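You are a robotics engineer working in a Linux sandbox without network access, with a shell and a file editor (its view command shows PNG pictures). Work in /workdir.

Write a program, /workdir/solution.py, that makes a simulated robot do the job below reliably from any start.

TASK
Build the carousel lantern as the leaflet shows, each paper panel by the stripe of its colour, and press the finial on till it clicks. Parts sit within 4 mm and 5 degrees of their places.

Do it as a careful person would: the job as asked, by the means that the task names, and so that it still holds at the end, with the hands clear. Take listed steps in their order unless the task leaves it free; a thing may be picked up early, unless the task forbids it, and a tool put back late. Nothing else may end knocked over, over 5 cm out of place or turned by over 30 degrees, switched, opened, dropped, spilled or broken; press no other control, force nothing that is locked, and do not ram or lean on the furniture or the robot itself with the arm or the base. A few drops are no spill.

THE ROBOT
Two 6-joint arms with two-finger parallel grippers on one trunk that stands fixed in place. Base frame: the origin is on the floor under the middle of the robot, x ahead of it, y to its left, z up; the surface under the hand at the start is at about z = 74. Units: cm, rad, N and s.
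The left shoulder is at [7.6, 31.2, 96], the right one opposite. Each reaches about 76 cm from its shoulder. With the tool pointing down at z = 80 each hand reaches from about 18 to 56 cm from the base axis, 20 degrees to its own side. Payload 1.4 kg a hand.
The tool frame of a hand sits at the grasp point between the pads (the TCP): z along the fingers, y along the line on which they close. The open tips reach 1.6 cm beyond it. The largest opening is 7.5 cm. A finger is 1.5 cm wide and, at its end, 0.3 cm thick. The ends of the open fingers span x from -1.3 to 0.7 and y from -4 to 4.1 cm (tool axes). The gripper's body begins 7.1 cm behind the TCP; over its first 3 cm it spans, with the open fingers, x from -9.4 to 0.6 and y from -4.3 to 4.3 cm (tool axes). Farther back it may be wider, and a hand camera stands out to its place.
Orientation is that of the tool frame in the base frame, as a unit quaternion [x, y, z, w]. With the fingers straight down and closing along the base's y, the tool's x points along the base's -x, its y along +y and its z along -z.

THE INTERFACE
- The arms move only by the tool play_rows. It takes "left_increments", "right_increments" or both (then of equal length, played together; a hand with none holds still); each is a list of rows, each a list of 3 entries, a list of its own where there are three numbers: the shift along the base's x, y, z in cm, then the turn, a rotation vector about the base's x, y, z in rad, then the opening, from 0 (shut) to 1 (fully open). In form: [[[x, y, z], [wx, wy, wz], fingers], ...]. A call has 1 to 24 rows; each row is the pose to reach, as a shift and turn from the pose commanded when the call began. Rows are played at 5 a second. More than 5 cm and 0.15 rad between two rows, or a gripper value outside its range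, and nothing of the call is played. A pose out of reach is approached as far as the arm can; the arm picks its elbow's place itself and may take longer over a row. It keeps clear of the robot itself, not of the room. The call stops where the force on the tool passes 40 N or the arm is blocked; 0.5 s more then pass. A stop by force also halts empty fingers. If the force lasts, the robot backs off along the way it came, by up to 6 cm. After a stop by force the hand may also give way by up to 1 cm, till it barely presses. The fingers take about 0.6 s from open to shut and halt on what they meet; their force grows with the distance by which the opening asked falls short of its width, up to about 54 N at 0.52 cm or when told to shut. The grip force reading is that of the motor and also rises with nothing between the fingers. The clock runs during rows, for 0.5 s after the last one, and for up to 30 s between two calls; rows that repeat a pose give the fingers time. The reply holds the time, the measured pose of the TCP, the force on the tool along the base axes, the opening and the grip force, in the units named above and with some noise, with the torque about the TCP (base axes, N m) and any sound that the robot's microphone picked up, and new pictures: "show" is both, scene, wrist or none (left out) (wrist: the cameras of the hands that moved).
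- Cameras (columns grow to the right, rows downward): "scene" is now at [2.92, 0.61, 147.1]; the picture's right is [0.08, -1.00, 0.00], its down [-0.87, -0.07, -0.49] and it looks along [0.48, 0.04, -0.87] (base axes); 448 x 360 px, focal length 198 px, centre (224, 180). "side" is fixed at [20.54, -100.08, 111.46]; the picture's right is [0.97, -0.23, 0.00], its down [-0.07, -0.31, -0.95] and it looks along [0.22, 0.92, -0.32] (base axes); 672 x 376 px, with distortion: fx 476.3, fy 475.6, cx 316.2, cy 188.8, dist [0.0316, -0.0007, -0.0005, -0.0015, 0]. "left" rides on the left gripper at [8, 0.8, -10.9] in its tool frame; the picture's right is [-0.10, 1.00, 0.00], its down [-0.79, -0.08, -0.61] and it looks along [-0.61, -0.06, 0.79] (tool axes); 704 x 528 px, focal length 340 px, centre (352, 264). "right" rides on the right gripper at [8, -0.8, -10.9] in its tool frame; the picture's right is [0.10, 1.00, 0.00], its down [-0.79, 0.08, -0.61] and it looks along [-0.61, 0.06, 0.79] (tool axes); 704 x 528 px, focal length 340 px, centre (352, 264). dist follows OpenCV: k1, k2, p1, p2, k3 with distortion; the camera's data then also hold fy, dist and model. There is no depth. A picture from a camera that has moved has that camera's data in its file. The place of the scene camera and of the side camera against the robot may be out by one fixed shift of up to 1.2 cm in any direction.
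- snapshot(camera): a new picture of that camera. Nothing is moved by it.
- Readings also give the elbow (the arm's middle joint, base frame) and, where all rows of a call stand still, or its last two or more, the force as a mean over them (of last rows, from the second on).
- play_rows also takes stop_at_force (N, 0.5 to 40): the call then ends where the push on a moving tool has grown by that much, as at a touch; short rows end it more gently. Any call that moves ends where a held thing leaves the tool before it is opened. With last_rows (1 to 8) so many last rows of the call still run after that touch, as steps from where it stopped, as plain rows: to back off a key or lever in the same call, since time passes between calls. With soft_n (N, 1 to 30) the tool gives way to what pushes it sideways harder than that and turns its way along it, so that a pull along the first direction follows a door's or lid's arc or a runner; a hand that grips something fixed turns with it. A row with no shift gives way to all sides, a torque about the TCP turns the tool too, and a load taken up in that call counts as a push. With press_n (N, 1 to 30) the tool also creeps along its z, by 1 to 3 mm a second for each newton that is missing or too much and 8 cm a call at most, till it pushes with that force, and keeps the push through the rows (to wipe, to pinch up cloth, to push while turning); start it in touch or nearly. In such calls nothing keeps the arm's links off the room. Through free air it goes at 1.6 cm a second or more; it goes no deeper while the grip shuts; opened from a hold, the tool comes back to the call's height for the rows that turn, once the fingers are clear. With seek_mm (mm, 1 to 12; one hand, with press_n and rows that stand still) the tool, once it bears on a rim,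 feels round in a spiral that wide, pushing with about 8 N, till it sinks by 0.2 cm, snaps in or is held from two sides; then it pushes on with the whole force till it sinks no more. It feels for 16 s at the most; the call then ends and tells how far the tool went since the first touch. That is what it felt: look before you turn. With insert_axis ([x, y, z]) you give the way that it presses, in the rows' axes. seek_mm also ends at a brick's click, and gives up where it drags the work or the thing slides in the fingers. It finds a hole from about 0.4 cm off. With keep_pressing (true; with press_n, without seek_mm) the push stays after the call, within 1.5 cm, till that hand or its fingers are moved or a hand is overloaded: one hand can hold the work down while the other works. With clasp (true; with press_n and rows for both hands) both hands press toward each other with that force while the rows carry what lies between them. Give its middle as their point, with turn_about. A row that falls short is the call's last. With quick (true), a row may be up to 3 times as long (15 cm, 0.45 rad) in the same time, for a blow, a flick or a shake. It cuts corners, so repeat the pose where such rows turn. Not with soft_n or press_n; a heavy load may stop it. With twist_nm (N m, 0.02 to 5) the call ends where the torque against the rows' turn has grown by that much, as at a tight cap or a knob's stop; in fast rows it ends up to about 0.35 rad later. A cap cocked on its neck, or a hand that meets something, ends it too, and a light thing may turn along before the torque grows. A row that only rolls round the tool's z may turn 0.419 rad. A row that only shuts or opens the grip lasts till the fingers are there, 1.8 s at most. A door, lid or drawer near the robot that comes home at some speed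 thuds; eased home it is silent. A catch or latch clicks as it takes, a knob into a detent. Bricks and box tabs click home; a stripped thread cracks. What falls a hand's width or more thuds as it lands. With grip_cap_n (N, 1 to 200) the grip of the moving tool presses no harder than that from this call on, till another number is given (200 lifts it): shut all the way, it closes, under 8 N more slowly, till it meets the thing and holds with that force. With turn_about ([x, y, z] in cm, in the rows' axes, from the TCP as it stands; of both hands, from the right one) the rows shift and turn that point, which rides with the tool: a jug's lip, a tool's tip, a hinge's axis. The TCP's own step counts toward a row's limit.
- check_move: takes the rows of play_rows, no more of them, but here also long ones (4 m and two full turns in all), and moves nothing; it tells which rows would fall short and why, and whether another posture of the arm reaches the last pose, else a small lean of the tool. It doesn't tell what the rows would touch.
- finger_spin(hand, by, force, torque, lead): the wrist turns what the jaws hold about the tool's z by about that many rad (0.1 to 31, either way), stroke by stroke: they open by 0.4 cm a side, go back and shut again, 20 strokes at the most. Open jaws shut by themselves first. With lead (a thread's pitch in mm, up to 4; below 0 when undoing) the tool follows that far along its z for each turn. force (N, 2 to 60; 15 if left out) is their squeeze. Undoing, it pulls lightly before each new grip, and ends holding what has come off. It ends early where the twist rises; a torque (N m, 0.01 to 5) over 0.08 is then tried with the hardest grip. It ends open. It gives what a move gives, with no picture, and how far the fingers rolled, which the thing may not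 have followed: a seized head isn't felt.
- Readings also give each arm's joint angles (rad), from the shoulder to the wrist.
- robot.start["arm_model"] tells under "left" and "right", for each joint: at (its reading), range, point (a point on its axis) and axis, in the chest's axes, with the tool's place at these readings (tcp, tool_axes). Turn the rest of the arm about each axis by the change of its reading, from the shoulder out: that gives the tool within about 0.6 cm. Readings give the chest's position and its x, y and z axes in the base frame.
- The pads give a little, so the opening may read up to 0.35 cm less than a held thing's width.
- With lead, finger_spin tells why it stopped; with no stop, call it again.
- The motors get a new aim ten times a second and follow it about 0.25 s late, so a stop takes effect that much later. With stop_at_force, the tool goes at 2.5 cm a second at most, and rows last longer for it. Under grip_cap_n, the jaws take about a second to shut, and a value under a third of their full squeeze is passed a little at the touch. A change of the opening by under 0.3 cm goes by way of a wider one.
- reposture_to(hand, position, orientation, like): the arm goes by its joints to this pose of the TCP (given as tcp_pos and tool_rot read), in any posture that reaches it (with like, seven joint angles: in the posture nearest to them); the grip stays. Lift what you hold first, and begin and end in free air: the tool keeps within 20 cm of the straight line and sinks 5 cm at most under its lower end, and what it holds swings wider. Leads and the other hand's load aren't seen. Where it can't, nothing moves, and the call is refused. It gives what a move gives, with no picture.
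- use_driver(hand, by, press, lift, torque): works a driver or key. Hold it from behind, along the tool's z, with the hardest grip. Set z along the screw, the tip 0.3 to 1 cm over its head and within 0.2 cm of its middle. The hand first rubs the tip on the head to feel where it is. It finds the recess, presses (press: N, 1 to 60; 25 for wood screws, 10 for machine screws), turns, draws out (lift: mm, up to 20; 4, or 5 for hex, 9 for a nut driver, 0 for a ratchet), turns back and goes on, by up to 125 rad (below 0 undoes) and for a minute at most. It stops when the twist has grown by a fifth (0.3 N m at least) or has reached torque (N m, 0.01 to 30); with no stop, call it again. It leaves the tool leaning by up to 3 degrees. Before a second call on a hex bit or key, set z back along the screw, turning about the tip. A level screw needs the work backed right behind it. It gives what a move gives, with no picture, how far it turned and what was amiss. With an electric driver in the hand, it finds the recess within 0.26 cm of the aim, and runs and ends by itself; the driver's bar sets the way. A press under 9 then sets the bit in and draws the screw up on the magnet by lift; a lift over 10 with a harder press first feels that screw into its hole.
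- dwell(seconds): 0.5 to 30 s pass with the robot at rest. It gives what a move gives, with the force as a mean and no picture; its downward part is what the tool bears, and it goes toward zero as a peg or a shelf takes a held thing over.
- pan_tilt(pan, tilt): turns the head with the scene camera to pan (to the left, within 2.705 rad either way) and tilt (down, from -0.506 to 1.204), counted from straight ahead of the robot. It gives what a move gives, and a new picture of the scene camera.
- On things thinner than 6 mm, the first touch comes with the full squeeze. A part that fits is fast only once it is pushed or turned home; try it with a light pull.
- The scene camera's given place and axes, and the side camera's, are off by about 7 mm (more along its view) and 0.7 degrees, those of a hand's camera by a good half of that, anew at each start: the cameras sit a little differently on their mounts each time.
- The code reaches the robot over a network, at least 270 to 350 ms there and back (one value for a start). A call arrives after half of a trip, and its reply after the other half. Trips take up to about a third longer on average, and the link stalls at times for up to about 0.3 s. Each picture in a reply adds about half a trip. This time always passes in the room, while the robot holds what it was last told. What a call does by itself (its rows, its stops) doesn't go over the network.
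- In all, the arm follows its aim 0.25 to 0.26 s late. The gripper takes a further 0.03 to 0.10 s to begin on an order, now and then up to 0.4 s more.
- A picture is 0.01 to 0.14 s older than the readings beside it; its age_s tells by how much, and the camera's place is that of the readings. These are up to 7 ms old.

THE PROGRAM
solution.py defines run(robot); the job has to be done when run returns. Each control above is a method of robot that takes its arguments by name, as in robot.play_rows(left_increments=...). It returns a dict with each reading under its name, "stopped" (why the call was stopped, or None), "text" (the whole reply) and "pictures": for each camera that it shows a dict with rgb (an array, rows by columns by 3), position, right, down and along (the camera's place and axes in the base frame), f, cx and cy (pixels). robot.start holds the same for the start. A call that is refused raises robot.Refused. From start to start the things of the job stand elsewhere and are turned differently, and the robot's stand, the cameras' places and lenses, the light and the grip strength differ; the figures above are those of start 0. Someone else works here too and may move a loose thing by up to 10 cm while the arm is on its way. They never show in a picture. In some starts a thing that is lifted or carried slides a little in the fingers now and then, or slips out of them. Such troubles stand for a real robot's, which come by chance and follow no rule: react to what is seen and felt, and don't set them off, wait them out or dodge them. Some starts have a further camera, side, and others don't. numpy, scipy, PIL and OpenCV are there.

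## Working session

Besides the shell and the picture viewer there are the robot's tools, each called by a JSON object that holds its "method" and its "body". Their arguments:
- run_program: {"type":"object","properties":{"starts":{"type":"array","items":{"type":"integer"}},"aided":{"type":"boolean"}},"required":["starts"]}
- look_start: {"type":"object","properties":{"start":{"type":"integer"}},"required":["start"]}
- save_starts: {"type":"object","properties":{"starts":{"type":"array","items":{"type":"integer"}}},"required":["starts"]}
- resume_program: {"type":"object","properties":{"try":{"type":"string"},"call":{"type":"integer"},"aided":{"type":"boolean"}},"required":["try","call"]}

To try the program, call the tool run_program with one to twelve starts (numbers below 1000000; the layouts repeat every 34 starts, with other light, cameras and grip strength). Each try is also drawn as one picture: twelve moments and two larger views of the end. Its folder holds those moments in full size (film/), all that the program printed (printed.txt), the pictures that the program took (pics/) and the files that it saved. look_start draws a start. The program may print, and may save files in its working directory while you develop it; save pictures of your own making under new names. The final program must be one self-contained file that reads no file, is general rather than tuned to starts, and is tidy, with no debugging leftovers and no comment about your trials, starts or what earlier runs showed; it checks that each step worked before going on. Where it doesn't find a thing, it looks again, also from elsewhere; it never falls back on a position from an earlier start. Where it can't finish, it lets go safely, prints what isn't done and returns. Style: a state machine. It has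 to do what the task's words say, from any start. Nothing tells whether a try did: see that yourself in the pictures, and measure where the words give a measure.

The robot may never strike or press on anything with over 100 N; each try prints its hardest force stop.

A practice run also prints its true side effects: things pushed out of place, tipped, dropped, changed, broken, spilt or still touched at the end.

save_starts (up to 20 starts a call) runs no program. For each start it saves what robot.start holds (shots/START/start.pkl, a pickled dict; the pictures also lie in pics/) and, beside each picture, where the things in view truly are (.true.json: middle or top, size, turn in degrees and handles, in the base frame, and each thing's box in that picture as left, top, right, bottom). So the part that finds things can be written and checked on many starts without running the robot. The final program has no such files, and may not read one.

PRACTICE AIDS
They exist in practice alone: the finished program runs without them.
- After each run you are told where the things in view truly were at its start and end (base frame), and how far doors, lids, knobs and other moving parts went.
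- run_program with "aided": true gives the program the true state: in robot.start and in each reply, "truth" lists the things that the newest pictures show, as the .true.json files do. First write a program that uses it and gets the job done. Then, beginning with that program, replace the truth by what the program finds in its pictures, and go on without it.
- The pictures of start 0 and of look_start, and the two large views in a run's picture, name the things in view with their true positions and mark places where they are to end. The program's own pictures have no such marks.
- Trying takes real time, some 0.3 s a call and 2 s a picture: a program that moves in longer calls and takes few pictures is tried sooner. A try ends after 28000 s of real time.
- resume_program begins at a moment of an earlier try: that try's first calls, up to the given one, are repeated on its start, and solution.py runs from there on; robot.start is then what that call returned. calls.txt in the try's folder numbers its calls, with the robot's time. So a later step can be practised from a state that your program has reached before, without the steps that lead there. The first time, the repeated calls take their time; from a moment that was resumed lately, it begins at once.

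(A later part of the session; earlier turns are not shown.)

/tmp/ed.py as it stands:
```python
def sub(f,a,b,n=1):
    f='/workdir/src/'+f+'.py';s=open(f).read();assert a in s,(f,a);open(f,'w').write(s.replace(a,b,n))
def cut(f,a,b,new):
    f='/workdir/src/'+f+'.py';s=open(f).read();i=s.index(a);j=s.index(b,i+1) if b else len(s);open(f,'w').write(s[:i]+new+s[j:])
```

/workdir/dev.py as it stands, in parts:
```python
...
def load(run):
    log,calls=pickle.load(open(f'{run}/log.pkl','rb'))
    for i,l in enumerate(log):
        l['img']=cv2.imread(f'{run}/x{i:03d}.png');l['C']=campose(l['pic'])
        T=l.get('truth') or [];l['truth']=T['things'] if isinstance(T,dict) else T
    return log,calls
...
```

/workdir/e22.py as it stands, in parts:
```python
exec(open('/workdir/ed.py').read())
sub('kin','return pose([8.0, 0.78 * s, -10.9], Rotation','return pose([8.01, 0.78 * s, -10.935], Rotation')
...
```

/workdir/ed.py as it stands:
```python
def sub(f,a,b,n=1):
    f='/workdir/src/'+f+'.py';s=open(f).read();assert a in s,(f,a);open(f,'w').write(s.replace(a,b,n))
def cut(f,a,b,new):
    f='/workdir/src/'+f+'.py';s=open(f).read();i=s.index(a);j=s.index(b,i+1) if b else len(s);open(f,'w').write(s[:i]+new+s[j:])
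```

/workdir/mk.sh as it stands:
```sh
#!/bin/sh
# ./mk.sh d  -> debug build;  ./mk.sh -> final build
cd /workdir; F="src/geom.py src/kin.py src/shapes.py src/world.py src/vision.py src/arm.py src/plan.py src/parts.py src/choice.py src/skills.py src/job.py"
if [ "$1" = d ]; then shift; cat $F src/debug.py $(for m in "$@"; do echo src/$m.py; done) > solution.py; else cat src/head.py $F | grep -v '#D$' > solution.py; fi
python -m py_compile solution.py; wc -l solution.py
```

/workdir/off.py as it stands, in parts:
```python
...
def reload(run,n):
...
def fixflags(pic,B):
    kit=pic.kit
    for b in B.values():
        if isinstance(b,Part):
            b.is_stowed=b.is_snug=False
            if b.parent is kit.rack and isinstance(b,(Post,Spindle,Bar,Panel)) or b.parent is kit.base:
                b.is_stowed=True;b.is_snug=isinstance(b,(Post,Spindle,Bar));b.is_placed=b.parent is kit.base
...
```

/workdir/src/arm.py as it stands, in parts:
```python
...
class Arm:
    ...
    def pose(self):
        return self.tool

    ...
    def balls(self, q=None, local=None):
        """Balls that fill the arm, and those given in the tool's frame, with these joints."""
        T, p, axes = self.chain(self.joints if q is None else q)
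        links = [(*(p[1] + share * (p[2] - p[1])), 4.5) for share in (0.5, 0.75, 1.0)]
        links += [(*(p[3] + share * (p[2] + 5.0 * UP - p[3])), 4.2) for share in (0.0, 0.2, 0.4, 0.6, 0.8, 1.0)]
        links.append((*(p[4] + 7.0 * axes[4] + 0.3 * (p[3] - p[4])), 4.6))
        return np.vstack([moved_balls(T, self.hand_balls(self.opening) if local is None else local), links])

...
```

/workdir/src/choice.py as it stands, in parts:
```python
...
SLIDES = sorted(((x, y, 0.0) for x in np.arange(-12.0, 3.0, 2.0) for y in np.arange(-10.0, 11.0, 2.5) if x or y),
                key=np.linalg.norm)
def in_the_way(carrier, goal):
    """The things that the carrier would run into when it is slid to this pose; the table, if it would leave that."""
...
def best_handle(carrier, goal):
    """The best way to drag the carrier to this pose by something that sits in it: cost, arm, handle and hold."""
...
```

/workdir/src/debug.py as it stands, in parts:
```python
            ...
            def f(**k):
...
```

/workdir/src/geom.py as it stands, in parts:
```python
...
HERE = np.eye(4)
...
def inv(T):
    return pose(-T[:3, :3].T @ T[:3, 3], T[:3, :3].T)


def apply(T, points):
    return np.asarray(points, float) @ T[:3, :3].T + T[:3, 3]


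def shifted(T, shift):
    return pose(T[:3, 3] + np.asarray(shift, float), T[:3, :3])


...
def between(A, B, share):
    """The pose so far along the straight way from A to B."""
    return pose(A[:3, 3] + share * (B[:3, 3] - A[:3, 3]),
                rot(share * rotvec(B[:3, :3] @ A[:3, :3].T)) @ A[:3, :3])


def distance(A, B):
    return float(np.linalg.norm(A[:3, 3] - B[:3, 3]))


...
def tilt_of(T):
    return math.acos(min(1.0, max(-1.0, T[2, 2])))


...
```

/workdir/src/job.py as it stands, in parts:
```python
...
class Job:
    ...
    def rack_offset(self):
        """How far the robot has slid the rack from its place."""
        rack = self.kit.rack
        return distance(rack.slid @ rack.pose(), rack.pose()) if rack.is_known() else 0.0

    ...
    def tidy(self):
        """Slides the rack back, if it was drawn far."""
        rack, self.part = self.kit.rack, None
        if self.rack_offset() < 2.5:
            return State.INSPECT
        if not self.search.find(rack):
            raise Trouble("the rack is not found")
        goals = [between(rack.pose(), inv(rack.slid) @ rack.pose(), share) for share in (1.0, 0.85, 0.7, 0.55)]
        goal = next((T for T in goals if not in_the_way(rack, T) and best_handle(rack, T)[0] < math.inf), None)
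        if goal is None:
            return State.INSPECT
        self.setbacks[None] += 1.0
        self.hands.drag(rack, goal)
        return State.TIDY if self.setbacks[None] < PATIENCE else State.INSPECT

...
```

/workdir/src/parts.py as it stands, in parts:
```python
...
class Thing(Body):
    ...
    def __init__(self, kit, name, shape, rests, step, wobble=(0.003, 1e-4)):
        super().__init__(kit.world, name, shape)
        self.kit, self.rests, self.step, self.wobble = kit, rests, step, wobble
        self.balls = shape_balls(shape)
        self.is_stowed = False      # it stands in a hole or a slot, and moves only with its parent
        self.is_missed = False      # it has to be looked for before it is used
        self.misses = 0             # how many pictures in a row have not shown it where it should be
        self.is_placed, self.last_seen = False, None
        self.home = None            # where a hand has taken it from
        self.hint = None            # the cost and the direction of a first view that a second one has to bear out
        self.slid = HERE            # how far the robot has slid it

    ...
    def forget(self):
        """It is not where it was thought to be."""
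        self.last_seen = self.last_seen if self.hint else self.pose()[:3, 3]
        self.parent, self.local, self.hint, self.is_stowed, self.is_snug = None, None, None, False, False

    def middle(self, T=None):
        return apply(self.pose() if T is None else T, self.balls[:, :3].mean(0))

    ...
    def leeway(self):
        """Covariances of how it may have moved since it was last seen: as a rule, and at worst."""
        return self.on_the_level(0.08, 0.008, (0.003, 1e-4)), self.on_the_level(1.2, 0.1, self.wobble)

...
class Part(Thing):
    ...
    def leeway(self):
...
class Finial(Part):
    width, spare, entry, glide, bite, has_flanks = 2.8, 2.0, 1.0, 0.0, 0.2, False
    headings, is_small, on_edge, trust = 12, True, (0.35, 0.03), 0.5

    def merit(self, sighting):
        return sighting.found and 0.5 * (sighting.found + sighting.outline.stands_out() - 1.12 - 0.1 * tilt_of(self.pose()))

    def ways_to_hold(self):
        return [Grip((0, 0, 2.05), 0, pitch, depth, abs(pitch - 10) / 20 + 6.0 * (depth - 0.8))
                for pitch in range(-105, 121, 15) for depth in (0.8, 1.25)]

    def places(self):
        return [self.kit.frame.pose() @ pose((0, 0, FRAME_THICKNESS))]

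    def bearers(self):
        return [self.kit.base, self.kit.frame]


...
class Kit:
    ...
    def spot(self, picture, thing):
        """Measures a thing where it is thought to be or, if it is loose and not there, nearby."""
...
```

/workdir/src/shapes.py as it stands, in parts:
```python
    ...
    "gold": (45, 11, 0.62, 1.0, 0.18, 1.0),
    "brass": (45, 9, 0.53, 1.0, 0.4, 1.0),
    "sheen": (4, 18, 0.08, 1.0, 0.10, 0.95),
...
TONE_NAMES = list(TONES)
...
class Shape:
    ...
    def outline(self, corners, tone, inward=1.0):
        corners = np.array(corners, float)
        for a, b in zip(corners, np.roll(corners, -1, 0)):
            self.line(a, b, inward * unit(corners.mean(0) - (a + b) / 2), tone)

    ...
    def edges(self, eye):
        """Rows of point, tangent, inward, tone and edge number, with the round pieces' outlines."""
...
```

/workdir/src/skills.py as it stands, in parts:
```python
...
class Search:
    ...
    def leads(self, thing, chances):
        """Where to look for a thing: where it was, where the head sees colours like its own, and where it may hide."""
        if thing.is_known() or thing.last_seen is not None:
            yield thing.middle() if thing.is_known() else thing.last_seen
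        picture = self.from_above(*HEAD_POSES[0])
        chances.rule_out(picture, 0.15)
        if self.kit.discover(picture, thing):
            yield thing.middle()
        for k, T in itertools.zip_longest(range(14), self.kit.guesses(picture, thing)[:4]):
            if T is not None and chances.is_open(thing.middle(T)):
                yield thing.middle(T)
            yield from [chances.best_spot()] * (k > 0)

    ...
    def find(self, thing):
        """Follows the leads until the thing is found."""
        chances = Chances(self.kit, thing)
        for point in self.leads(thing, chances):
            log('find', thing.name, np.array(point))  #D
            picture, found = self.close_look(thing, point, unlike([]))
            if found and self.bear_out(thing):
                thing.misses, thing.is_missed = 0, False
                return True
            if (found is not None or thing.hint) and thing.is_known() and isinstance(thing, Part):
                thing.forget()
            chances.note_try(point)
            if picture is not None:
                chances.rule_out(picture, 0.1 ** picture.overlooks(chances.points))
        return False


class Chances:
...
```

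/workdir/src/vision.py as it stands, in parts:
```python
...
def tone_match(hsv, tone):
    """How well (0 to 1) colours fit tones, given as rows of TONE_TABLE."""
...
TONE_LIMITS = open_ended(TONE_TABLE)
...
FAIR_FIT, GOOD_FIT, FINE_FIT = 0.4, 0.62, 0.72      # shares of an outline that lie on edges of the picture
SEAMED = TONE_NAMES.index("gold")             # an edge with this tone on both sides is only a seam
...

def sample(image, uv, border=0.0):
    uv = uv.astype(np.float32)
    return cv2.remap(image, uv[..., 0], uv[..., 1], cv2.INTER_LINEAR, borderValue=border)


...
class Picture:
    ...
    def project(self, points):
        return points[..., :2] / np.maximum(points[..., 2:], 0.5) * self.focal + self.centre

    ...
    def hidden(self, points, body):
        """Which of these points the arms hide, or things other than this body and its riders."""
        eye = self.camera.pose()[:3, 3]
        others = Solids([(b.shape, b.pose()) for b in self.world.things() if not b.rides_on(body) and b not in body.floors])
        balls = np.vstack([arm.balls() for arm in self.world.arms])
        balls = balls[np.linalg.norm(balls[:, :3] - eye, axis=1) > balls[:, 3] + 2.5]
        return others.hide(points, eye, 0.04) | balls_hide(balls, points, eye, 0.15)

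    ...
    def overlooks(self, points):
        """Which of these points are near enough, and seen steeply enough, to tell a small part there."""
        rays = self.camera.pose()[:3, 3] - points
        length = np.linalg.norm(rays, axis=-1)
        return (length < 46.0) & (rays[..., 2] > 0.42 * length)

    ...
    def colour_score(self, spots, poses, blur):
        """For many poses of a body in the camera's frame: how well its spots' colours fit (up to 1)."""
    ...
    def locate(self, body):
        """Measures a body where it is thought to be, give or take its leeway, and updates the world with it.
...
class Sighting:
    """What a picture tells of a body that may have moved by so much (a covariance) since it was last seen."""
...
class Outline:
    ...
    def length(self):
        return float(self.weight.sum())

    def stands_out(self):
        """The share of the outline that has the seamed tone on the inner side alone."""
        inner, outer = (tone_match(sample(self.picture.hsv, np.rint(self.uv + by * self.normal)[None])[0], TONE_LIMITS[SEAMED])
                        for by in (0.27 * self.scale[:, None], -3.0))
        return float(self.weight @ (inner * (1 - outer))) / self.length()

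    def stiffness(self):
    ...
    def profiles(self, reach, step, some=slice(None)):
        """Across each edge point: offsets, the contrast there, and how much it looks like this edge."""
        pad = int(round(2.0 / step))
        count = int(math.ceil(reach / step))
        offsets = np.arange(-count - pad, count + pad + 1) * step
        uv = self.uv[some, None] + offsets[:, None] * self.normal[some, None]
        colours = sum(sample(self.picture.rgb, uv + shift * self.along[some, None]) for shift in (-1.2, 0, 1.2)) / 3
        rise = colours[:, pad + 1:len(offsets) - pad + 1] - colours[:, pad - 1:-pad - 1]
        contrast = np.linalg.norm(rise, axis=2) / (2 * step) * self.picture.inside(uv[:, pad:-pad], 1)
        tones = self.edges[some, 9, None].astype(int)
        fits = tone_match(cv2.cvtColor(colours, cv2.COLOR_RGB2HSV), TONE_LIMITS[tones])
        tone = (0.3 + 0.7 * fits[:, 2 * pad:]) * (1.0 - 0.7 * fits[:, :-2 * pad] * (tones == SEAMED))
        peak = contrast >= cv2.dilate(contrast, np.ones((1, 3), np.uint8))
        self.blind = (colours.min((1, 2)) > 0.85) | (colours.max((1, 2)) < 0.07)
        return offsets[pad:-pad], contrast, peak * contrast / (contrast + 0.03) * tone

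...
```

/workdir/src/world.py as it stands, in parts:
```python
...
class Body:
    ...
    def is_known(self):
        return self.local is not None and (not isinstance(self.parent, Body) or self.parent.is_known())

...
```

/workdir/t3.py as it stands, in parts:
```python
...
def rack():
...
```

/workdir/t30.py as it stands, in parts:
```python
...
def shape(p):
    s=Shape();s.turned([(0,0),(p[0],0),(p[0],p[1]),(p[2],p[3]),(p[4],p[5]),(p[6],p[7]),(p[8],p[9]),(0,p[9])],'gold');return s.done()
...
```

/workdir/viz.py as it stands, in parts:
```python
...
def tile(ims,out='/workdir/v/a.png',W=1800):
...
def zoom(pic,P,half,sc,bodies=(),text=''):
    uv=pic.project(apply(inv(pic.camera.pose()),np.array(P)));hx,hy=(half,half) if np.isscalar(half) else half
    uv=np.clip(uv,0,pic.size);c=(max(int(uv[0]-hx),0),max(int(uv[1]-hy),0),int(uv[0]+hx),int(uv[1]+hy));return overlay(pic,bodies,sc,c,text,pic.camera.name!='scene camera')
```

```bash
cd /workdir && export OMP_NUM_THREADS=1 OPENBLAS_NUM_THREADS=1 && cat > e23.py <<'EOF'
exec(open('/workdir/ed.py').read())
sub('shapes','''    "brass": (45''','''    "dull gold": (43, 15, 0.45, 1.0, 0.1, 1.0),
    "brass": (45''')
sub('vision','''def sample(image, uv''','''def gilt_rim(inner, outer):
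    """How well (0 to 1) the colours on the two sides of an edge fit the rim of a gilt piece, which mirrors the room."""
    richer = np.clip((inner[..., 1] - outer[..., 1] - 0.08) / 0.15, 0.0, 1.0)
    return richer * tone_match(inner, TONE_LIMITS[TONE_NAMES.index("dull gold")])


def sample(image, uv''')
sub('vision','''        """The share of the outline that has the seamed tone on the inner side alone."""
        inner, outer = (tone_match(sample(self.picture.hsv, np.rint(self.uv + by * self.normal)[None])[0], TONE_LIMITS[SEAMED])
                        for by in (0.27 * self.scale[:, None], -3.0))
        return float(self.weight @ (inner * (1 - outer))) / self.length()
''','''        """The share of the outline that looks like the rim of a gilt piece."""
        inner, outer = (sample(self.picture.hsv, np.rint(self.uv + by * self.normal)[None])[0]
                        for by in (0.27 * self.scale[:, None], -3.0))
        return float(self.weight @ gilt_rim(inner, outer)) / self.length()
''')
sub('vision','''        tones = self.edges[some, 9, None].astype(int)
        fits = tone_match(cv2.cvtColor(colours, cv2.COLOR_RGB2HSV), TONE_LIMITS[tones])
        tone = (0.3 + 0.7 * fits[:, 2 * pad:]) * (1.0 - 0.7 * fits[:, :-2 * pad] * (tones == SEAMED))
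''','''        tones, hsv = self.edges[some, 9, None].astype(int), cv2.cvtColor(colours, cv2.COLOR_RGB2HSV)
        fits = tone_match(hsv, TONE_LIMITS[tones])
        tone = 0.3 + 0.7 * fits[:, 2 * pad:]
        if (tones == SEAMED).any():
            gilt = np.maximum(tone * (1.0 - 0.7 * fits[:, :-2 * pad]), gilt_rim(hsv[:, 2 * pad:], hsv[:, :-2 * pad]))
            tone = np.where(tones == SEAMED, gilt, tone)
''')
sub('job','''        goals = [between(rack.pose(), inv(rack.slid) @ rack.pose(), share) for share in (1.0, 0.85, 0.7, 0.55)]
''','''        home = inv(rack.slid) @ rack.pose()
        goals = [home] + [shifted(home, shift) for shift in SLIDES if np.linalg.norm(shift) < self.rack_offset() - 1.0]
''')
EOF
python e23.py; grep -n "TONE_NAMES.index\|SEAMED" src/*.py | cut -c1-140; cat > t98.py <<'EOF'
# finial: locate with old and new likeness in all pictures where it was looked at
exec(open('off.py').read())
log=lambda *a:None
part=int(sys.argv[1]);rows=[];new=gilt_rim
for d in sorted(glob.glob('runs/019_*')+glob.glob('runs/017_start[345][14]')+glob.glob('runs/017_start52'))[part::2]:
    n=0;phase='loose';use=[]
    for l in open(d+'/log.txt'):
        w=l.split()
        if ' PIC ' in l: n=int(w[2]);cam=w[3]
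        if 'grip finial' in l: phase='held'
        if '== CHECK finial' in l: phase='placed'
        if 'finial' in l and w[1] in('see','MISS') and cam!='scene': use.append((n,phase))
    for n,phase in use:
        out=[]
        for g in (lambda a,b:0*a[...,0],new):
            gilt_rim=g
            pic,B=reload(d,n);fixflags(pic,B);f=B['finial']
            if not f.is_known(): break
            for b in (pic.kit.base,pic.kit.tray,pic.kit.frame):
                if b.is_known(): pic.locate(b)
            s=Sighting(pic,f,f.leeway()[0])
            if s.seen is None: break
            out.append((s.found,s.far,f.middle(pic.camera.pose()@s.seen)))
        if len(out)==2: rows.append((d[5:],n,phase,out[0][0],out[1][0],out[0][1],out[1][1],np.linalg.norm(out[0][2]-out[1][2])))
pickle.dump(rows,open(f'/tmp/fl{part}.pkl','wb'))
EOF
time (timeout 550 python t98.py 0 & timeout 550 python t98.py 1; wait); python - <<'EOF'
import pickle,numpy as np
np.set_printoptions(precision=2,suppress=True,linewidth=200)
rows=sum([pickle.load(open(f'/tmp/fl{k}.pkl','rb')) for k in (0,1)],[])
for ph in ('loose','held','placed'):
    A=np.array([r[3:] for r in rows if r[2]==ph]);print(ph,len(A));print(np.percentile(A,[0,3,10,25,50,75,90,100],axis=0).T)
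print([r[:3]+tuple(np.round(r[3:],2)) for r in rows if r[4]<.45 or r[7]>.1])
EOF
```

```text
src/shapes.py:50:        marks = np.tile([TONE_NAMES.index(tone), len(self.lines)], (len(points), 1))
src/shapes.py:85:        self.rounds.append((np.array(profile, float), TONE_NAMES.index(tone), np.array([*at, 0.0])))
src/shapes.py:92:        self.spots += [[*p, TONE_NAMES.index(tone), weight] for p in points]
src/vision.py:25:SEAMED = TONE_NAMES.index("gold")             # an edge with this tone on both sides is only a seam
src/vision.py:32:    return richer * tone_match(inner, TONE_LIMITS[TONE_NAMES.index("dull gold")])
src/vision.py:313:        if (tones == SEAMED).any():
src/vision.py:315:            tone = np.where(tones == SEAMED, gilt, tone)
loose 76
[[0.03 0.36 0.47 0.59 0.73 0.82 0.89 0.94]
 [0.03 0.56 0.65 0.73 0.82 0.87 0.92 0.97]
 [0.22 0.28 0.33 0.39 0.5  0.69 1.02 2.88]
 [0.16 0.24 0.32 0.4  0.53 0.7  0.96 2.9 ]
 [0.   0.   0.   0.   0.01 0.01 0.03 0.12]]
held 177
[[0.32 0.38 0.48 0.58 0.67 0.8  0.87 0.95]
 [0.35 0.44 0.54 0.65 0.77 0.88 0.92 0.98]
 [0.06 0.12 0.16 0.22 0.32 0.53 0.91 1.52]
 [0.07 0.1  0.15 0.22 0.35 0.59 0.85 1.41]
 [0.   0.   0.   0.01 0.01 0.02 0.04 0.31]]
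placed 60
[[0.32 0.35 0.4  0.52 0.61 0.73 0.84 0.93]
 [0.31 0.39 0.5  0.56 0.71 0.8  0.93 0.97]
 [0.11 0.12 0.21 0.3  0.52 0.79 1.05 1.69]
 [0.11 0.15 0.22 0.32 0.51 0.92 1.06 1.9 ]
 [0.   0.   0.   0.01 0.01 0.03 0.04 0.21]]
[('017_start34', 351, 'held', np.float64(0.36), np.float64(0.42), np.float64(0.27), np.float64(0.24), np.float64(0.01)), ('017_start34', 354, 'placed', np.float64(0.34), np.float64(0.37), np.float64(0.63), np.float64(0.69), np.float64(0.04)), ('017_start44', 387, 'held', np.float64(0.47), np.float64(0.45), np.float64(0.16), np.float64(0.63), np.float64(0.05)), ('019_start36', 296, 'loose', np.float64(0.03), np.float64(0.03), np.float64(0.28), np.float64(0.34), np.float64(0.01)), ('019_start36', 314, 'held', np.float64(0.62), np.float64(0.65), np.float64(0.12), np.float64(0.15), np.float64(0.28)), ('019_start38', 300, 'held', np.float64(0.78), np.float64(0.81), np.float64(0.94), np.float64(0.87), np.float64(0.13)), ('019_start38', 306, 'held', np.float64(0.71), np.float64(0.71), np.float64(1.23), np.float64(0.78), np.float64(0.14)), ('019_start74', 323, 'placed', np.float64(0.37), np.float64(0.46), np.float64(0.64), np.float64(1.4), np.float64(0.13)), ('017_start41', 457, 'held', np.float64(0.32), np.float64(0.35), np.float64(0.16), np.float64(0.15), np.float64(0.01)), ('017_start41', 459, 'held', np.float64(0.39), np.float64(0.39), np.float64(0.14), np.float64(0.14), np.float64(0.01)), ('017_start41', 460, 'placed', np.float64(0.39), np.float64(0.42), np.float64(0.79), np.float64(0.79), np.float64(0.01)), ('017_start52', 354, 'held', np.float64(0.34), np.float64(0.73), np.float64(0.92), np.float64(0.96), np.float64(0.12)), ('017_start52', 362, 'held', np.float64(0.4), np.float64(0.44), np.float64(1.21), np.float64(0.74), np.float64(0.06)), ('017_start52',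 364, 'held', np.float64(0.52), np.float64(0.48), np.float64(0.69), np.float64(1.13), np.float64(0.31)), ('017_start52', 367, 'placed', np.float64(0.39), np.float64(0.4), np.float64(0.94), np.float64(1.9), np.float64(0.21)), ('019_start37', 291, 'loose', np.float64(0.78), np.float64(0.84), np.float64(0.78), np.float64(0.51), np.float64(0.12)), ('019_start37', 303, 'held', np.float64(0.47), np.float64(0.44), np.float64(0.24), np.float64(0.81), np.float64(0.03)), ('019_start37', 305, 'held', np.float64(0.4), np.float64(0.42), np.float64(0.33), np.float64(0.35), np.float64(0.01)), ('019_start39', 3, 'loose', np.float64(0.21), np.float64(0.21), np.float64(0.54), np.float64(0.52), np.float64(0.01)), ('019_start50', 311, 'placed', np.float64(0.32), np.float64(0.31), np.float64(1.05), np.float64(0.98), np.float64(0.04)), ('019_start55', 341, 'placed', np.float64(0.35), np.float64(0.5), np.float64(1.06), np.float64(1.06), np.float64(0.12))]
real	2m26.363s
user	4m37.701s
sys	0m4.010s
```

```bash
cd /workdir && export OMP_NUM_THREADS=1 OPENBLAS_NUM_THREADS=1 && grep -n "scene call" runs/019_start39/log.txt; cat > t99.py <<'EOF'
exec(open('/workdir/off.py').read())
ims=[]
ns=[int(l.split()[2]) for l in open('runs/019_start39/log.txt') if 'scene call' in l]
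for n in ns[:4]:
    pic,B=reload('019_39',n);fixflags(pic,B);kit=pic.kit;f=kit.finial;f.local=f.parent=None
    T=pose((31.1,-21.8,74.0));seen=inv(pic.camera.pose())@T
    print(n,[pic.colour_score(f.shape.spots,(inv(pic.camera.pose())@shifted(T,(dx,dy,0)))[None],.6)[0].round(2) for dx in (-.8,0,.8) for dy in (-.8,0,.8)],pic.hidden(apply(T,f.balls[:,:3]),f).mean())
    uv=pic.project(apply(seen,[0,0,2.])).astype(int);print(pic.hsv[uv[1]-1:uv[1]+2,uv[0]-1:uv[0]+2].reshape(-1,3).T)
    ims.append(zoom(pic,T[:3,3],30,7,[],str(n)))
tile(ims,'/tmp/o.png',900)
EOF
python t99.py
```

```text
4:  10   PIC 1 scene call 6
159: 113   PIC 13 scene call 50
1654:1485   PIC 367 scene call 871
1759:1602   PIC 382 scene call 923
1863:1724   PIC 397 scene call 973
1 [np.float64(0.06), np.float64(-0.02), np.float64(-0.01), np.float64(0.12), np.float64(0.01), np.float64(-0.04), np.float64(0.17), np.float64(0.01), np.float64(-0.03)] 0.0
[[53.854 44.776 42.427 57.286 44.783 42.079 65.646 45.513 41.954]
 [ 0.217  0.568  0.439  0.174  0.455  0.519  0.112  0.279  0.456]
 [ 0.505  0.477  0.85   0.522  0.505  0.645  0.494  0.538  0.514]]
13 [np.float64(0.06), np.float64(-0.02), np.float64(-0.01), np.float64(0.12), np.float64(0.01), np.float64(-0.04), np.float64(0.17), np.float64(0.01), np.float64(-0.02)] 0.0
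[[57.3   45.155 43.594 61.709 45.042 42.316 71.635 46.38  43.483]
 [ 0.214  0.563  0.439  0.169  0.445  0.514  0.122  0.277  0.457]
 [ 0.503  0.478  0.842  0.518  0.503  0.638  0.494  0.536  0.507]]
367 [np.float64(0.06), np.float64(-0.02), np.float64(-0.01), np.float64(0.12), np.float64(0.01), np.float64(-0.04), np.float64(0.16), np.float64(0.01), np.float64(-0.02)] 0.0
[[55.74  44.454 41.53  56.481 44.596 41.091 71.568 45.747 41.819]
 [ 0.218  0.557  0.435  0.173  0.446  0.514  0.126  0.288  0.451]
 [ 0.506  0.481  0.851  0.539  0.518  0.646  0.506  0.539  0.522]]
382 [np.float64(0.06), np.float64(-0.02), np.float64(-0.01), np.float64(0.12), np.float64(0.01), np.float64(-0.04), np.float64(0.16), np.float64(0.01), np.float64(-0.02)] 0.0
[[55.153 45.217 42.357 58.611 44.304 41.84  74.399 46.372 42.779]
 [ 0.223  0.569  0.436  0.167  0.452  0.517  0.123  0.275  0.461]
 [ 0.511  0.474  0.855  0.528  0.507  0.646  0.51   0.548  0.515]]
```

View /tmp/o.png

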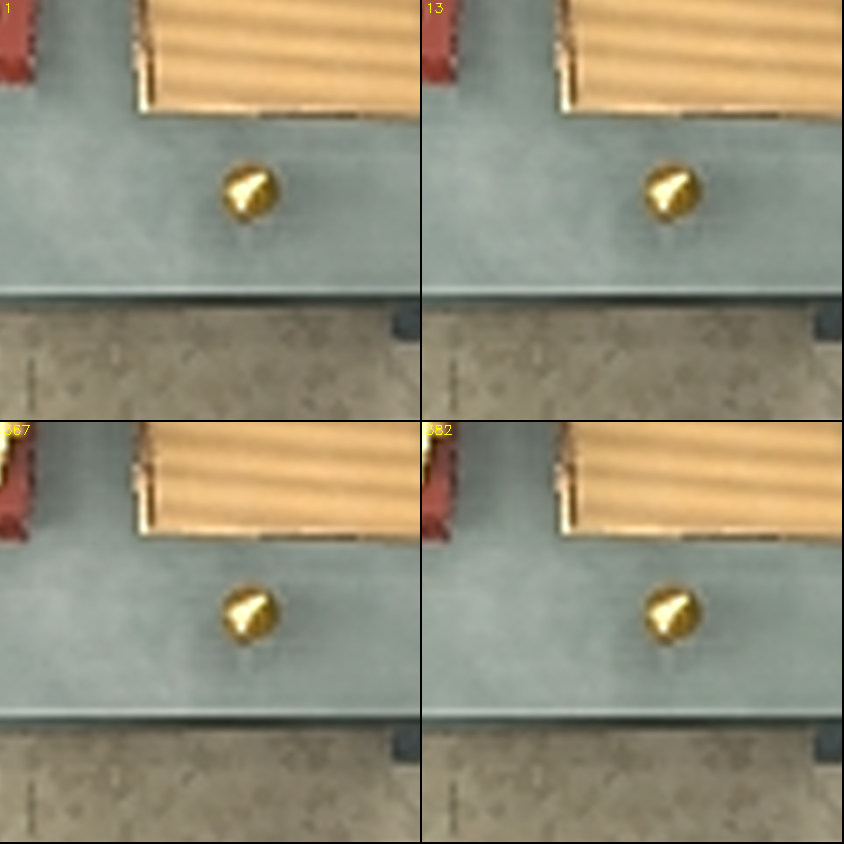

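```bash
cd /workdir && export OMP_NUM_THREADS=1 OPENBLAS_NUM_THREADS=1 && time (timeout 550 python t95.py 0 & timeout 550 python t95.py 1; wait); python t96.py > /dev/null; cat > t97.py <<'EOF'
exec(open('off.py').read())
pos,neg,lie=pickle.load(open('/tmp/fpn.pkl','rb'))
neg=[r for r in neg if r['e']>12]
by=collections.defaultdict(list)
for r in lie: by[r['run'],r['n']].append(r)
sc=lambda r:.5*(r['found']+r['so']-.1*r['t0'])
print('pos',np.percentile([sc(r) for r in pos],[1,2.5,4,6,10,50]),'neg',np.sort([sc(r) for r in neg])[-8:])
for r in pos:
    L=max(by[r['run'],r['n']],key=sc,default=None)
    if L and sc(L)-.06*L['t0']>sc(r)-.03: print(r['run'][5:],r['n'],round(sc(r),2),round(sc(L),2),round(L['e'],1),round(r['len']))
print('lie',np.percentile([max(map(sc,v)) for v in by.values()],[10,50,90,100]))
mid=[r for r in sum([pickle.load(open(f'/tmp/fr{k}.pkl','rb')) for k in (0,1)],[]) if r['e'] and 1.<r['e']<12 and r['n']>5 and r['found']>0 and r['t0']<.2]
print([(r['run'][5:],r['n'],round(r['e'],1),round(sc(r),2)) for r in mid if sc(r)>.5])
EOF
python t97.py
```

```text
pos [0.663 0.693 0.706 0.709 0.731 0.829] neg [0.281 0.282 0.286 0.303 0.312 0.329 0.339 0.48 ]
real	3m49.951s
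user	7m17.600s
sys	0m7.083s
Traceback (most recent call last):
  File "/workdir/t97.py", line 11, in <module>
    print('lie',np.percentile([max(map(sc,v)) for v in by.values()],[10,50,90,100]))
                               ~~~^^^^^^^^^^^
ValueError: max() iterable argument is empty
```

```bash
cd /workdir && export OMP_NUM_THREADS=1 OPENBLAS_NUM_THREADS=1 && cat > e24.py <<'EOF'
exec(open('/workdir/ed.py').read())
sub('parts','''    headings, is_small, on_edge, trust = 12, True, (0.35, 0.03), 0.5
''','''    proof, headings, is_small, on_edge, trust = 0.58, 12, True, (0.35, 0.03), 0.5
''')
sub('parts','''        return sighting.found and 0.5 * (sighting.found + sighting.outline.stands_out() - 1.12 - 0.1 * tilt_of(self.pose()))
''','''        return sighting.found and (sighting.found + sighting.outline.stands_out() - 0.1 * tilt_of(self.pose())) / 2 - self.proof
''')
sub('parts','''        self.slid = HERE            # how far''','''        self.rumours = []           # the cost and the place of each first view that was not borne out
        self.slid = HERE            # how far''')
sub('parts','''        self.last_seen = self.last_seen if self.hint else self.pose()[:3, 3]
''','''        if self.hint:
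            self.rumours.append((self.hint[0], *self.middle()))
        else:
            self.last_seen, self.rumours = self.pose()[:3, 3], []
''')
sub('skills','''        if thing.is_known() or thing.last_seen is not None:
            yield thing.middle() if thing.is_known() else thing.last_seen
''','''        rumours = [np.array(place) for _, *place in sorted(thing.rumours)[:2]]
        if thing.is_known() or thing.last_seen is not None:
            yield thing.middle() if thing.is_known() else thing.last_seen
        yield from filter(chances.is_open, rumours)
''')
sub('skills','''        """Follows the leads until the thing is found."""''','''        """Follows the leads until the thing is found; after a search in vain, the next one asks for less proof."""''')
sub('skills','''0.1 ** picture.overlooks(chances.points))
        return False
''','''0.1 ** picture.overlooks(chances.points))
        thing.proof = max(thing.proof - 0.06, FAIR_FIT)
        return False
''')
EOF
python e24.py; cat > t100.py <<'EOF'
exec(open('/workdir/off.py').read())
pic,B=reload('019_39',11);fixflags(pic,B);f=B['finial'];f.local=f.parent=None;print(pic.kit.spot(pic,f),f.hint)
T,h=f.pose(),f.hint
pic,B=reload('019_39',12);fixflags(pic,B);f=B['finial'];f.hint=h;print(pic.kit.spot(pic,f),f.hint,f.pose()[:3,3]);f.hint=h;f.forget();print(f.rumours)
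pic,B=reload('019_55',20);home=pic.kit.rack.pose()
pic,B=reload('019_55',339);fixflags(pic,B);kit=pic.kit;rack=kit.rack
for it in range(3):
    off=distance(home,rack.pose());print('offset',off)
    if off<2.5: break
    goals=[home]+[shifted(home,s) for s in SLIDES if np.linalg.norm(s)<off-1]
    goal=next((T for T in goals if not in_the_way(rack,T) and best_handle(rack,T)[0]<math.inf),None);print(goal is not None and (goal-home)[:3,3]);rack.local=goal
EOF
python t100.py; for s in 36 37 43 47; do echo == $s; grep -n "TROUBLE" -B6 runs/019_start$s/log.txt | cut -c1-150 | head -60; done
```

```text
   0     guess finial [(0.63, 31.0, -23.0)]
   0     guess finial [(0.58, 31.0, -21.0)]
   0       try [ 30.6 -21.4  74. ] 0.00 0.82 0.25
   0     FOUND finial 0.82 -0.25 False mm[309.0 -216.0 740.0] deg[-0.0 0.1 0.0]
True (-0.24513781655008893, array([-0.174,  0.588, -0.79 ]))
   0     guess finial [(0.42, 33.0, -22.0)]
   0     guess finial [(0.45, 31.0, -21.0)]
   0       try [ 31.4 -21.4  74. ] 0.00 0.61 0.15
   0     FOUND finial 0.61 -0.15 True mm[310.0 -215.7 740.0] deg[-0.0 -0.1 -0.0]
True None [ 31.    -21.571  73.997]
[(-0.24513781655008893, np.float64(30.997651808607174), np.float64(-21.570408239832748), np.float64(75.62043107182707))]
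offset 6.525305703072287
[-2.   2.5  0. ]
offset 3.2015621187164243
[0. 0. 0.]
offset 0.0
== 36
334- 290   PIC 55 right call 147
335- 290     see base 0.99 chi 1 len 1437 sh 0.96 far 1.8 mm[1.7 -2.2 -0.1] deg[0.0 -0.1 0.1]
336- 290     see spindle 1.00 chi 21 len 87 sh 0.37 far 2.8 mm[3.7 -0.2 -2.1] deg[0.0 0.2 0.0]
337- 290   PIC 56 left call 148
338- 290     see base 0.89 chi 13 len 1721 sh 0.65 far 0.9 mm[-0.6 -0.2 -0.0] deg[0.0 0.0 0.0]
339- 290     see spindle 0.75 chi 5 len 370 sh 0.67 far 0.4 mm[-0.0 0.0 -0.1] deg[0.0 0.3 -0.1]
340: 290 TROUBLE Changed('the spindle has slid in the fingers')
--
1322-1101   PIC 296 right call 673
1323-1101     MISS finial 0.01 chi 0 len 268 sh 1.00 far 0.1 
1324-1101     guess finial [(0.71, 37.0, -25.0), (0.38, 37.0, -25.0), (0.3, 43.0, -23.0)]
1325-1101     guess finial [(0.6, 38.0, -24.0), (0.33, 41.0, -24.0), (0.32, 35.0, -25.0)]
1326-1101       try [ 37.9 -23.8  74.8] 0.00 0.92 0.34
1327-1101     FOUND finial 0.92 -0.34 False mm[372.6 -242.0 748.1] deg[0.0 0.0 -5.2]
1328:1101 TROUBLE Changed('the finial has moved')
== 37
1208- 940 held mm[-0.4 0.0 0.5] deg[-0.1 0.0 -0.0]
1209- 940 == BRING top frame cpu 143.15
1210- 940 way 0.00 0.00 1 slack 0.00
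1211- 940   path left 2 gap 3.65 from 1.65
1212- 946   path right 4 gap 1.80 from 2.24
1213- 949 NOTE call 585 play_rows ['heard: thud', 'stopped in row 10 (right hand): the held thing left the tool; the commanded pose is now the measure
1214: 949 TROUBLE Trouble('the right arm was stopped on its way')
1215- 949 == RECOVER top frame cpu 143.84
1216: 949 TROUBLE Trouble('the top frame has slipped out of the fingers')
--
1263-1011   PIC 276 left call 622
1264-1011     see base 0.82 chi 4 len 1067 sh 0.47 far 1.4 mm[-1.5 0.7 -0.7] deg[0.1 0.1 0.0]
1265-1011     see top frame 0.88 chi 7 len 1385 sh 0.92 far 0.6 mm[0.0 -0.1 0.2] deg[0.1 -0.0 -0.0]
1266-1011   PIC 277 right call 623
1267-1011     see base 0.69 chi 33 len 1365 sh 0.61 far 0.8 mm[0.1 0.5 0.0] deg[0.0 0.0 -0.0]
1268-1011     see top frame 0.90 chi 3 len 2195 sh 0.75 far 0.1 mm[0.0 0.0 -0.0] deg[-0.0 0.0 0.0]
1269:1011 TROUBLE Changed('the top frame has slid in the fingers')
== 43
1042- 840   PIC 229 right call 506
1043- 840     see red panel 0.48 chi 0 len 277 sh 0.36 far 0.7 mm[-1.1 0.2 -0.8] deg[-0.0 0.1 0.1]
1044- 840   PIC 230 left call 507
1045- 840     see base 0.65 chi 7 len 1428 sh 0.33 far 1.3 mm[-1.4 0.1 -0.4] deg[-0.0 0.0 0.0]
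1046- 840     see red panel 0.63 chi 4 len 246 sh 0.17 far 0.6 mm[-0.0 0.0 0.0] deg[-0.0 0.0 -0.0]
1047- 840 >> SEAT red panel mm[-0.7 -1.7 11.5] deg[0.3 0.1 0.2] 0.19 1.19 [ 1.4 -1.6  5.7]
1048: 840 TROUBLE Trouble('the red panel sticks on its way down')
== 47
665- 567   PIC 139 right call 326
666- 567     see base 0.89 chi 1 len 2307 sh 0.95 far 1.6 mm[-0.2 -1.1 -1.4] deg[-0.2 -0.0 -0.0]
667- 567     see post 3 0.96 chi 17 len 255 sh 0.66 far 0.6 mm[-0.2 0.8 0.5] deg[0.5 0.1 -0.4]
668- 567   PIC 140 left call 327
669- 567     see base 0.89 chi 5 len 2354 sh 0.70 far 0.7 mm[-0.0 -0.1 -0.1] deg[-0.0 0.0 -0.0]
670- 567     see post 3 0.89 chi 5 len 474 sh 0.74 far 0.4 mm[0.0 -0.2 -0.0] deg[-0.1 -0.0 -0.0]
671: 567 TROUBLE Changed('the post 3 has slid in the fingers')
```

```bash
cd /workdir && export OMP_NUM_THREADS=1 OPENBLAS_NUM_THREADS=1 && sed -n '1196,1262p' runs/019_start37/log.txt | cut -c1-200; grep -n "FIT\|SEAT" runs/019_start43/log.txt | grep ">>" | grep "red" | cut -c1-170; grep -c "slipped" runs/01[5679]*/log.txt | grep -v ":0"; grep -h "slipped" runs/01[5679]*/log.txt | cut -c1-100
```

```text
 928     see top frame 0.98 chi 27 len 1748 sh 0.55 far 1.9 mm[0.2 -1.5 0.3] deg[0.0 0.1 0.1]
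 931   PIC 263 right call 575
 931     see top frame 0.89 chi 0 len 2302 sh 0.82 far 0.7 mm[-0.7 0.6 -0.5] deg[0.0 0.1 0.0]
 934   PIC 264 right call 577
 934     see top frame 0.76 chi 1 len 2179 sh 0.73 far 0.6 mm[-0.6 0.0 -0.1] deg[-0.0 0.1 -0.0]
 934 set mm[-0.4 0.7 -0.2] deg[-0.0 -0.0 0.1]
 937 grip top frame 1.72 49.60
 937   PIC 265 right call 579
 937     see top frame 0.75 chi 0 len 2257 sh 0.74 far 0.8 mm[-0.9 0.1 -0.3] deg[0.1 0.1 -0.2]
 940   lift_clear 2.17 []
 940   PIC 266 right call 581
 940     see top frame 0.86 chi 0 len 2252 sh 0.74 far 0.2 mm[0.1 -0.1 0.0] deg[-0.0 -0.1 -0.0]
 940 held mm[-0.4 0.0 0.5] deg[-0.1 0.0 -0.0]
 940 == BRING top frame cpu 143.15
 940 way 0.00 0.00 1 slack 0.00
 940   path left 2 gap 3.65 from 1.65
 946   path right 4 gap 1.80 from 2.24
 949 NOTE call 585 play_rows ['heard: thud', 'stopped in row 10 (right hand): the held thing left the tool; the commanded pose is now the measured one'] stopped in row 10 (right hand): the held thing 
 949 TROUBLE Trouble('the right arm was stopped on its way')
 949 == RECOVER top frame cpu 143.84
 949 TROUBLE Trouble('the top frame has slipped out of the fingers')
 949 == RECOVER top frame cpu 143.84
 955 == CHOOSE top frame cpu 143.86
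 955 == FIND top frame cpu 143.86
 955 find top frame [ 48.6 -31.3  90.6]
 956   path right 2 gap 4.76 from 2.73
 962   PIC 267 right call 593
 962     see base 0.84 chi 1 len 823 sh 0.57 far 1.4 mm[-1.9 -0.4 -0.6] deg[-0.1 0.0 0.2]
 962     see rack 0.93 chi 4 len 547 sh 0.43 far 1.5 mm[0.9 -0.4 0.6] deg[0.0 -0.0 -0.1]
 962     see tray 0.84 chi 3 len 486 sh 0.32 far 0.6 mm[0.1 0.3 -0.0] deg[-0.0 0.0 -0.0]
 962     guess top frame []
 962   path left 2 gap 4.69 from 3.66
 968   path right 2 gap 4.70 from 4.79
 973   PIC 268 scene call 600
 973     guess top frame [(0.91, 50.0, -40.0), (0.52, 44.0, -39.0), (0.51, 49.0, -47.0), (0.51, 57.0, -42.0)]
 973       try [ 50.  -40.   75.7] 0.00 0.93 0.31
 973     FOUND top frame 0.93 -0.31 True mm[503.7 -401.6 756.9] deg[-1.2 5.6 -12.9]
 973 find top frame [ 50.4 -40.2  76.1]
 973   path right 2 gap 4.01 from 4.70
 980   PIC 269 right call 603
 980     see tray 0.83 chi 0 len 1136 sh 0.44 far 1.2 mm[-0.8 1.1 -0.7] deg[0.2 0.1 0.1]
 980     see top frame 0.98 chi 1 len 2035 sh 1.00 far 2.2 mm[8.3 -9.7 -1.6] deg[-1.5 0.7 -0.1]
 980 == CHOOSE top frame cpu 147.01
 980 pick top frame 0.10 right
 980 == TAKE top frame cpu 147.17
 982   path right 2 gap 2.46 from 4.01
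 985   PIC 270 right call 607
 985     see top frame 0.98 chi 1 len 2278 sh 0.81 far 1.0 mm[-1.1 0.9 -0.5] deg[0.0 0.2 0.1]
 988   PIC 271 right call 609
 988     see top frame 0.90 chi 3 len 2149 sh 0.72 far 0.4 mm[-0.3 0.0 -0.2] deg[-0.0 0.0 -0.1]
 988 set mm[1.9 0.1 -0.7] deg[-0.1 0.2 -0.4]
 990 grip top frame 1.69 50.10
 990   PIC 272 right call 611
 990     see top frame 0.91 chi 0 len 2191 sh 0.71 far 0.2 mm[-0.1 -0.1 -0.2] deg[0.0 -0.0 0.0]
 993   lift_clear 1.94 []
 993   PIC 273 right call 613
 993     see top frame 0.95 chi 0 len 2191 sh 0.71 far 0.2 mm[0.0 -0.2 -0.0] deg[0.0 0.0 -0.1]
 993 held mm[2.0 0.1 -0.4] deg[-0.0 0.3 -0.2]
 993 == BRING top frame cpu 147.78
 993 way 0.00 0.00 1 slack 0.00
 993   path right 4 gap 1.80 from 1.94
 999   PIC 274 right call 616
 999     see base 0.77 chi 1 len 291 sh 0.12 far 1.3 mm[1.9 -0.2 0.3] deg[0.0 -0.2 -0.2]
1002   PIC 275 right call 618
1002     see base 0.67 chi 1 len 1349 sh 0.61 far 0.8 mm[0.4 0.4 0.2] deg[0.1 -0.0 -0.1]
1002     see top frame 0.91 chi 4 len 2191 sh 0.75 far 2.0 mm[-0.7 0.3 -4.0] deg[-0.1 5.1 0.4]
1004   path left 2 gap 3.42 from 4.70
1016: 821 >> FIT plain red panel mm[-0.7 -1.3 -10.0] deg[-1.7 0.9 0.0] [ 0.1 12.2]
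1023: 825 >> SEAT red panel mm[-1.8 -1.6 89.6] deg[-0.4 0.3 -0.0] 0.25 9.01 [ 4.3 -5.   2.7]
1030: 829 >> SEAT red panel mm[-1.7 -1.4 60.1] deg[-0.1 0.2 -0.0] 0.22 6.02 [ 4.6 -4.8  2.4]
1036: 833 >> SEAT red panel mm[-2.0 -1.7 29.4] deg[-0.3 0.1 0.1] 0.28 2.97 [-0.4  1.   4.2]
1047: 840 >> SEAT red panel mm[-0.7 -1.7 11.5] deg[0.3 0.1 0.2] 0.19 1.19 [ 1.4 -1.6  5.7]
1092: 877 >> FIT plain red panel mm[-1.1 -2.1 -11.1] deg[-2.1 0.9 -0.1] [ 0.2 12.1]
1100: 881 >> SEAT red panel mm[-1.2 -0.4 89.2] deg[-0.5 0.1 -0.1] 0.14 8.97 [ 4.5 -4.3  1.7]
1108: 885 >> SEAT red panel mm[-0.8 0.3 58.9] deg[0.0 -0.0 0.3] 0.12 5.90 [ 4.  -2.8  1.4]
1115: 889 >> SEAT red panel mm[-1.2 -0.2 28.1] deg[-0.2 0.2 0.4] 0.17 2.84 [0.3 0.5 2.6]
1122: 894 >> SEAT red panel mm[-0.8 -0.3 0.1] deg[-0.1 0.2 -0.0] 0.09 0.02 [-0.2 -1.   5.1]
runs/015_start24/log.txt:1
runs/016_start29/log.txt:1
runs/017_start59/log.txt:1
runs/019_start37/log.txt:1
1914 TROUBLE Trouble('the top frame has slipped out of the fingers')
 315 TROUBLE Trouble('the tea light 2 has slipped out of the fingers')
1001 TROUBLE Trouble('the yellow panel has slipped out of the fingers')
 949 TROUBLE Trouble('the top frame has slipped out of the fingers')
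```

```bash
cd /workdir && export OMP_NUM_THREADS=1 OPENBLAS_NUM_THREADS=1 && ./mk.sh d && python -m pyflakes solution.py 2>&1 | head; python -c "import ast;ast.parse(open('solution.py').read())"; cp -r src old/src11
```

```text
3445 solution.py
python3.13: No module named pyflakes
```

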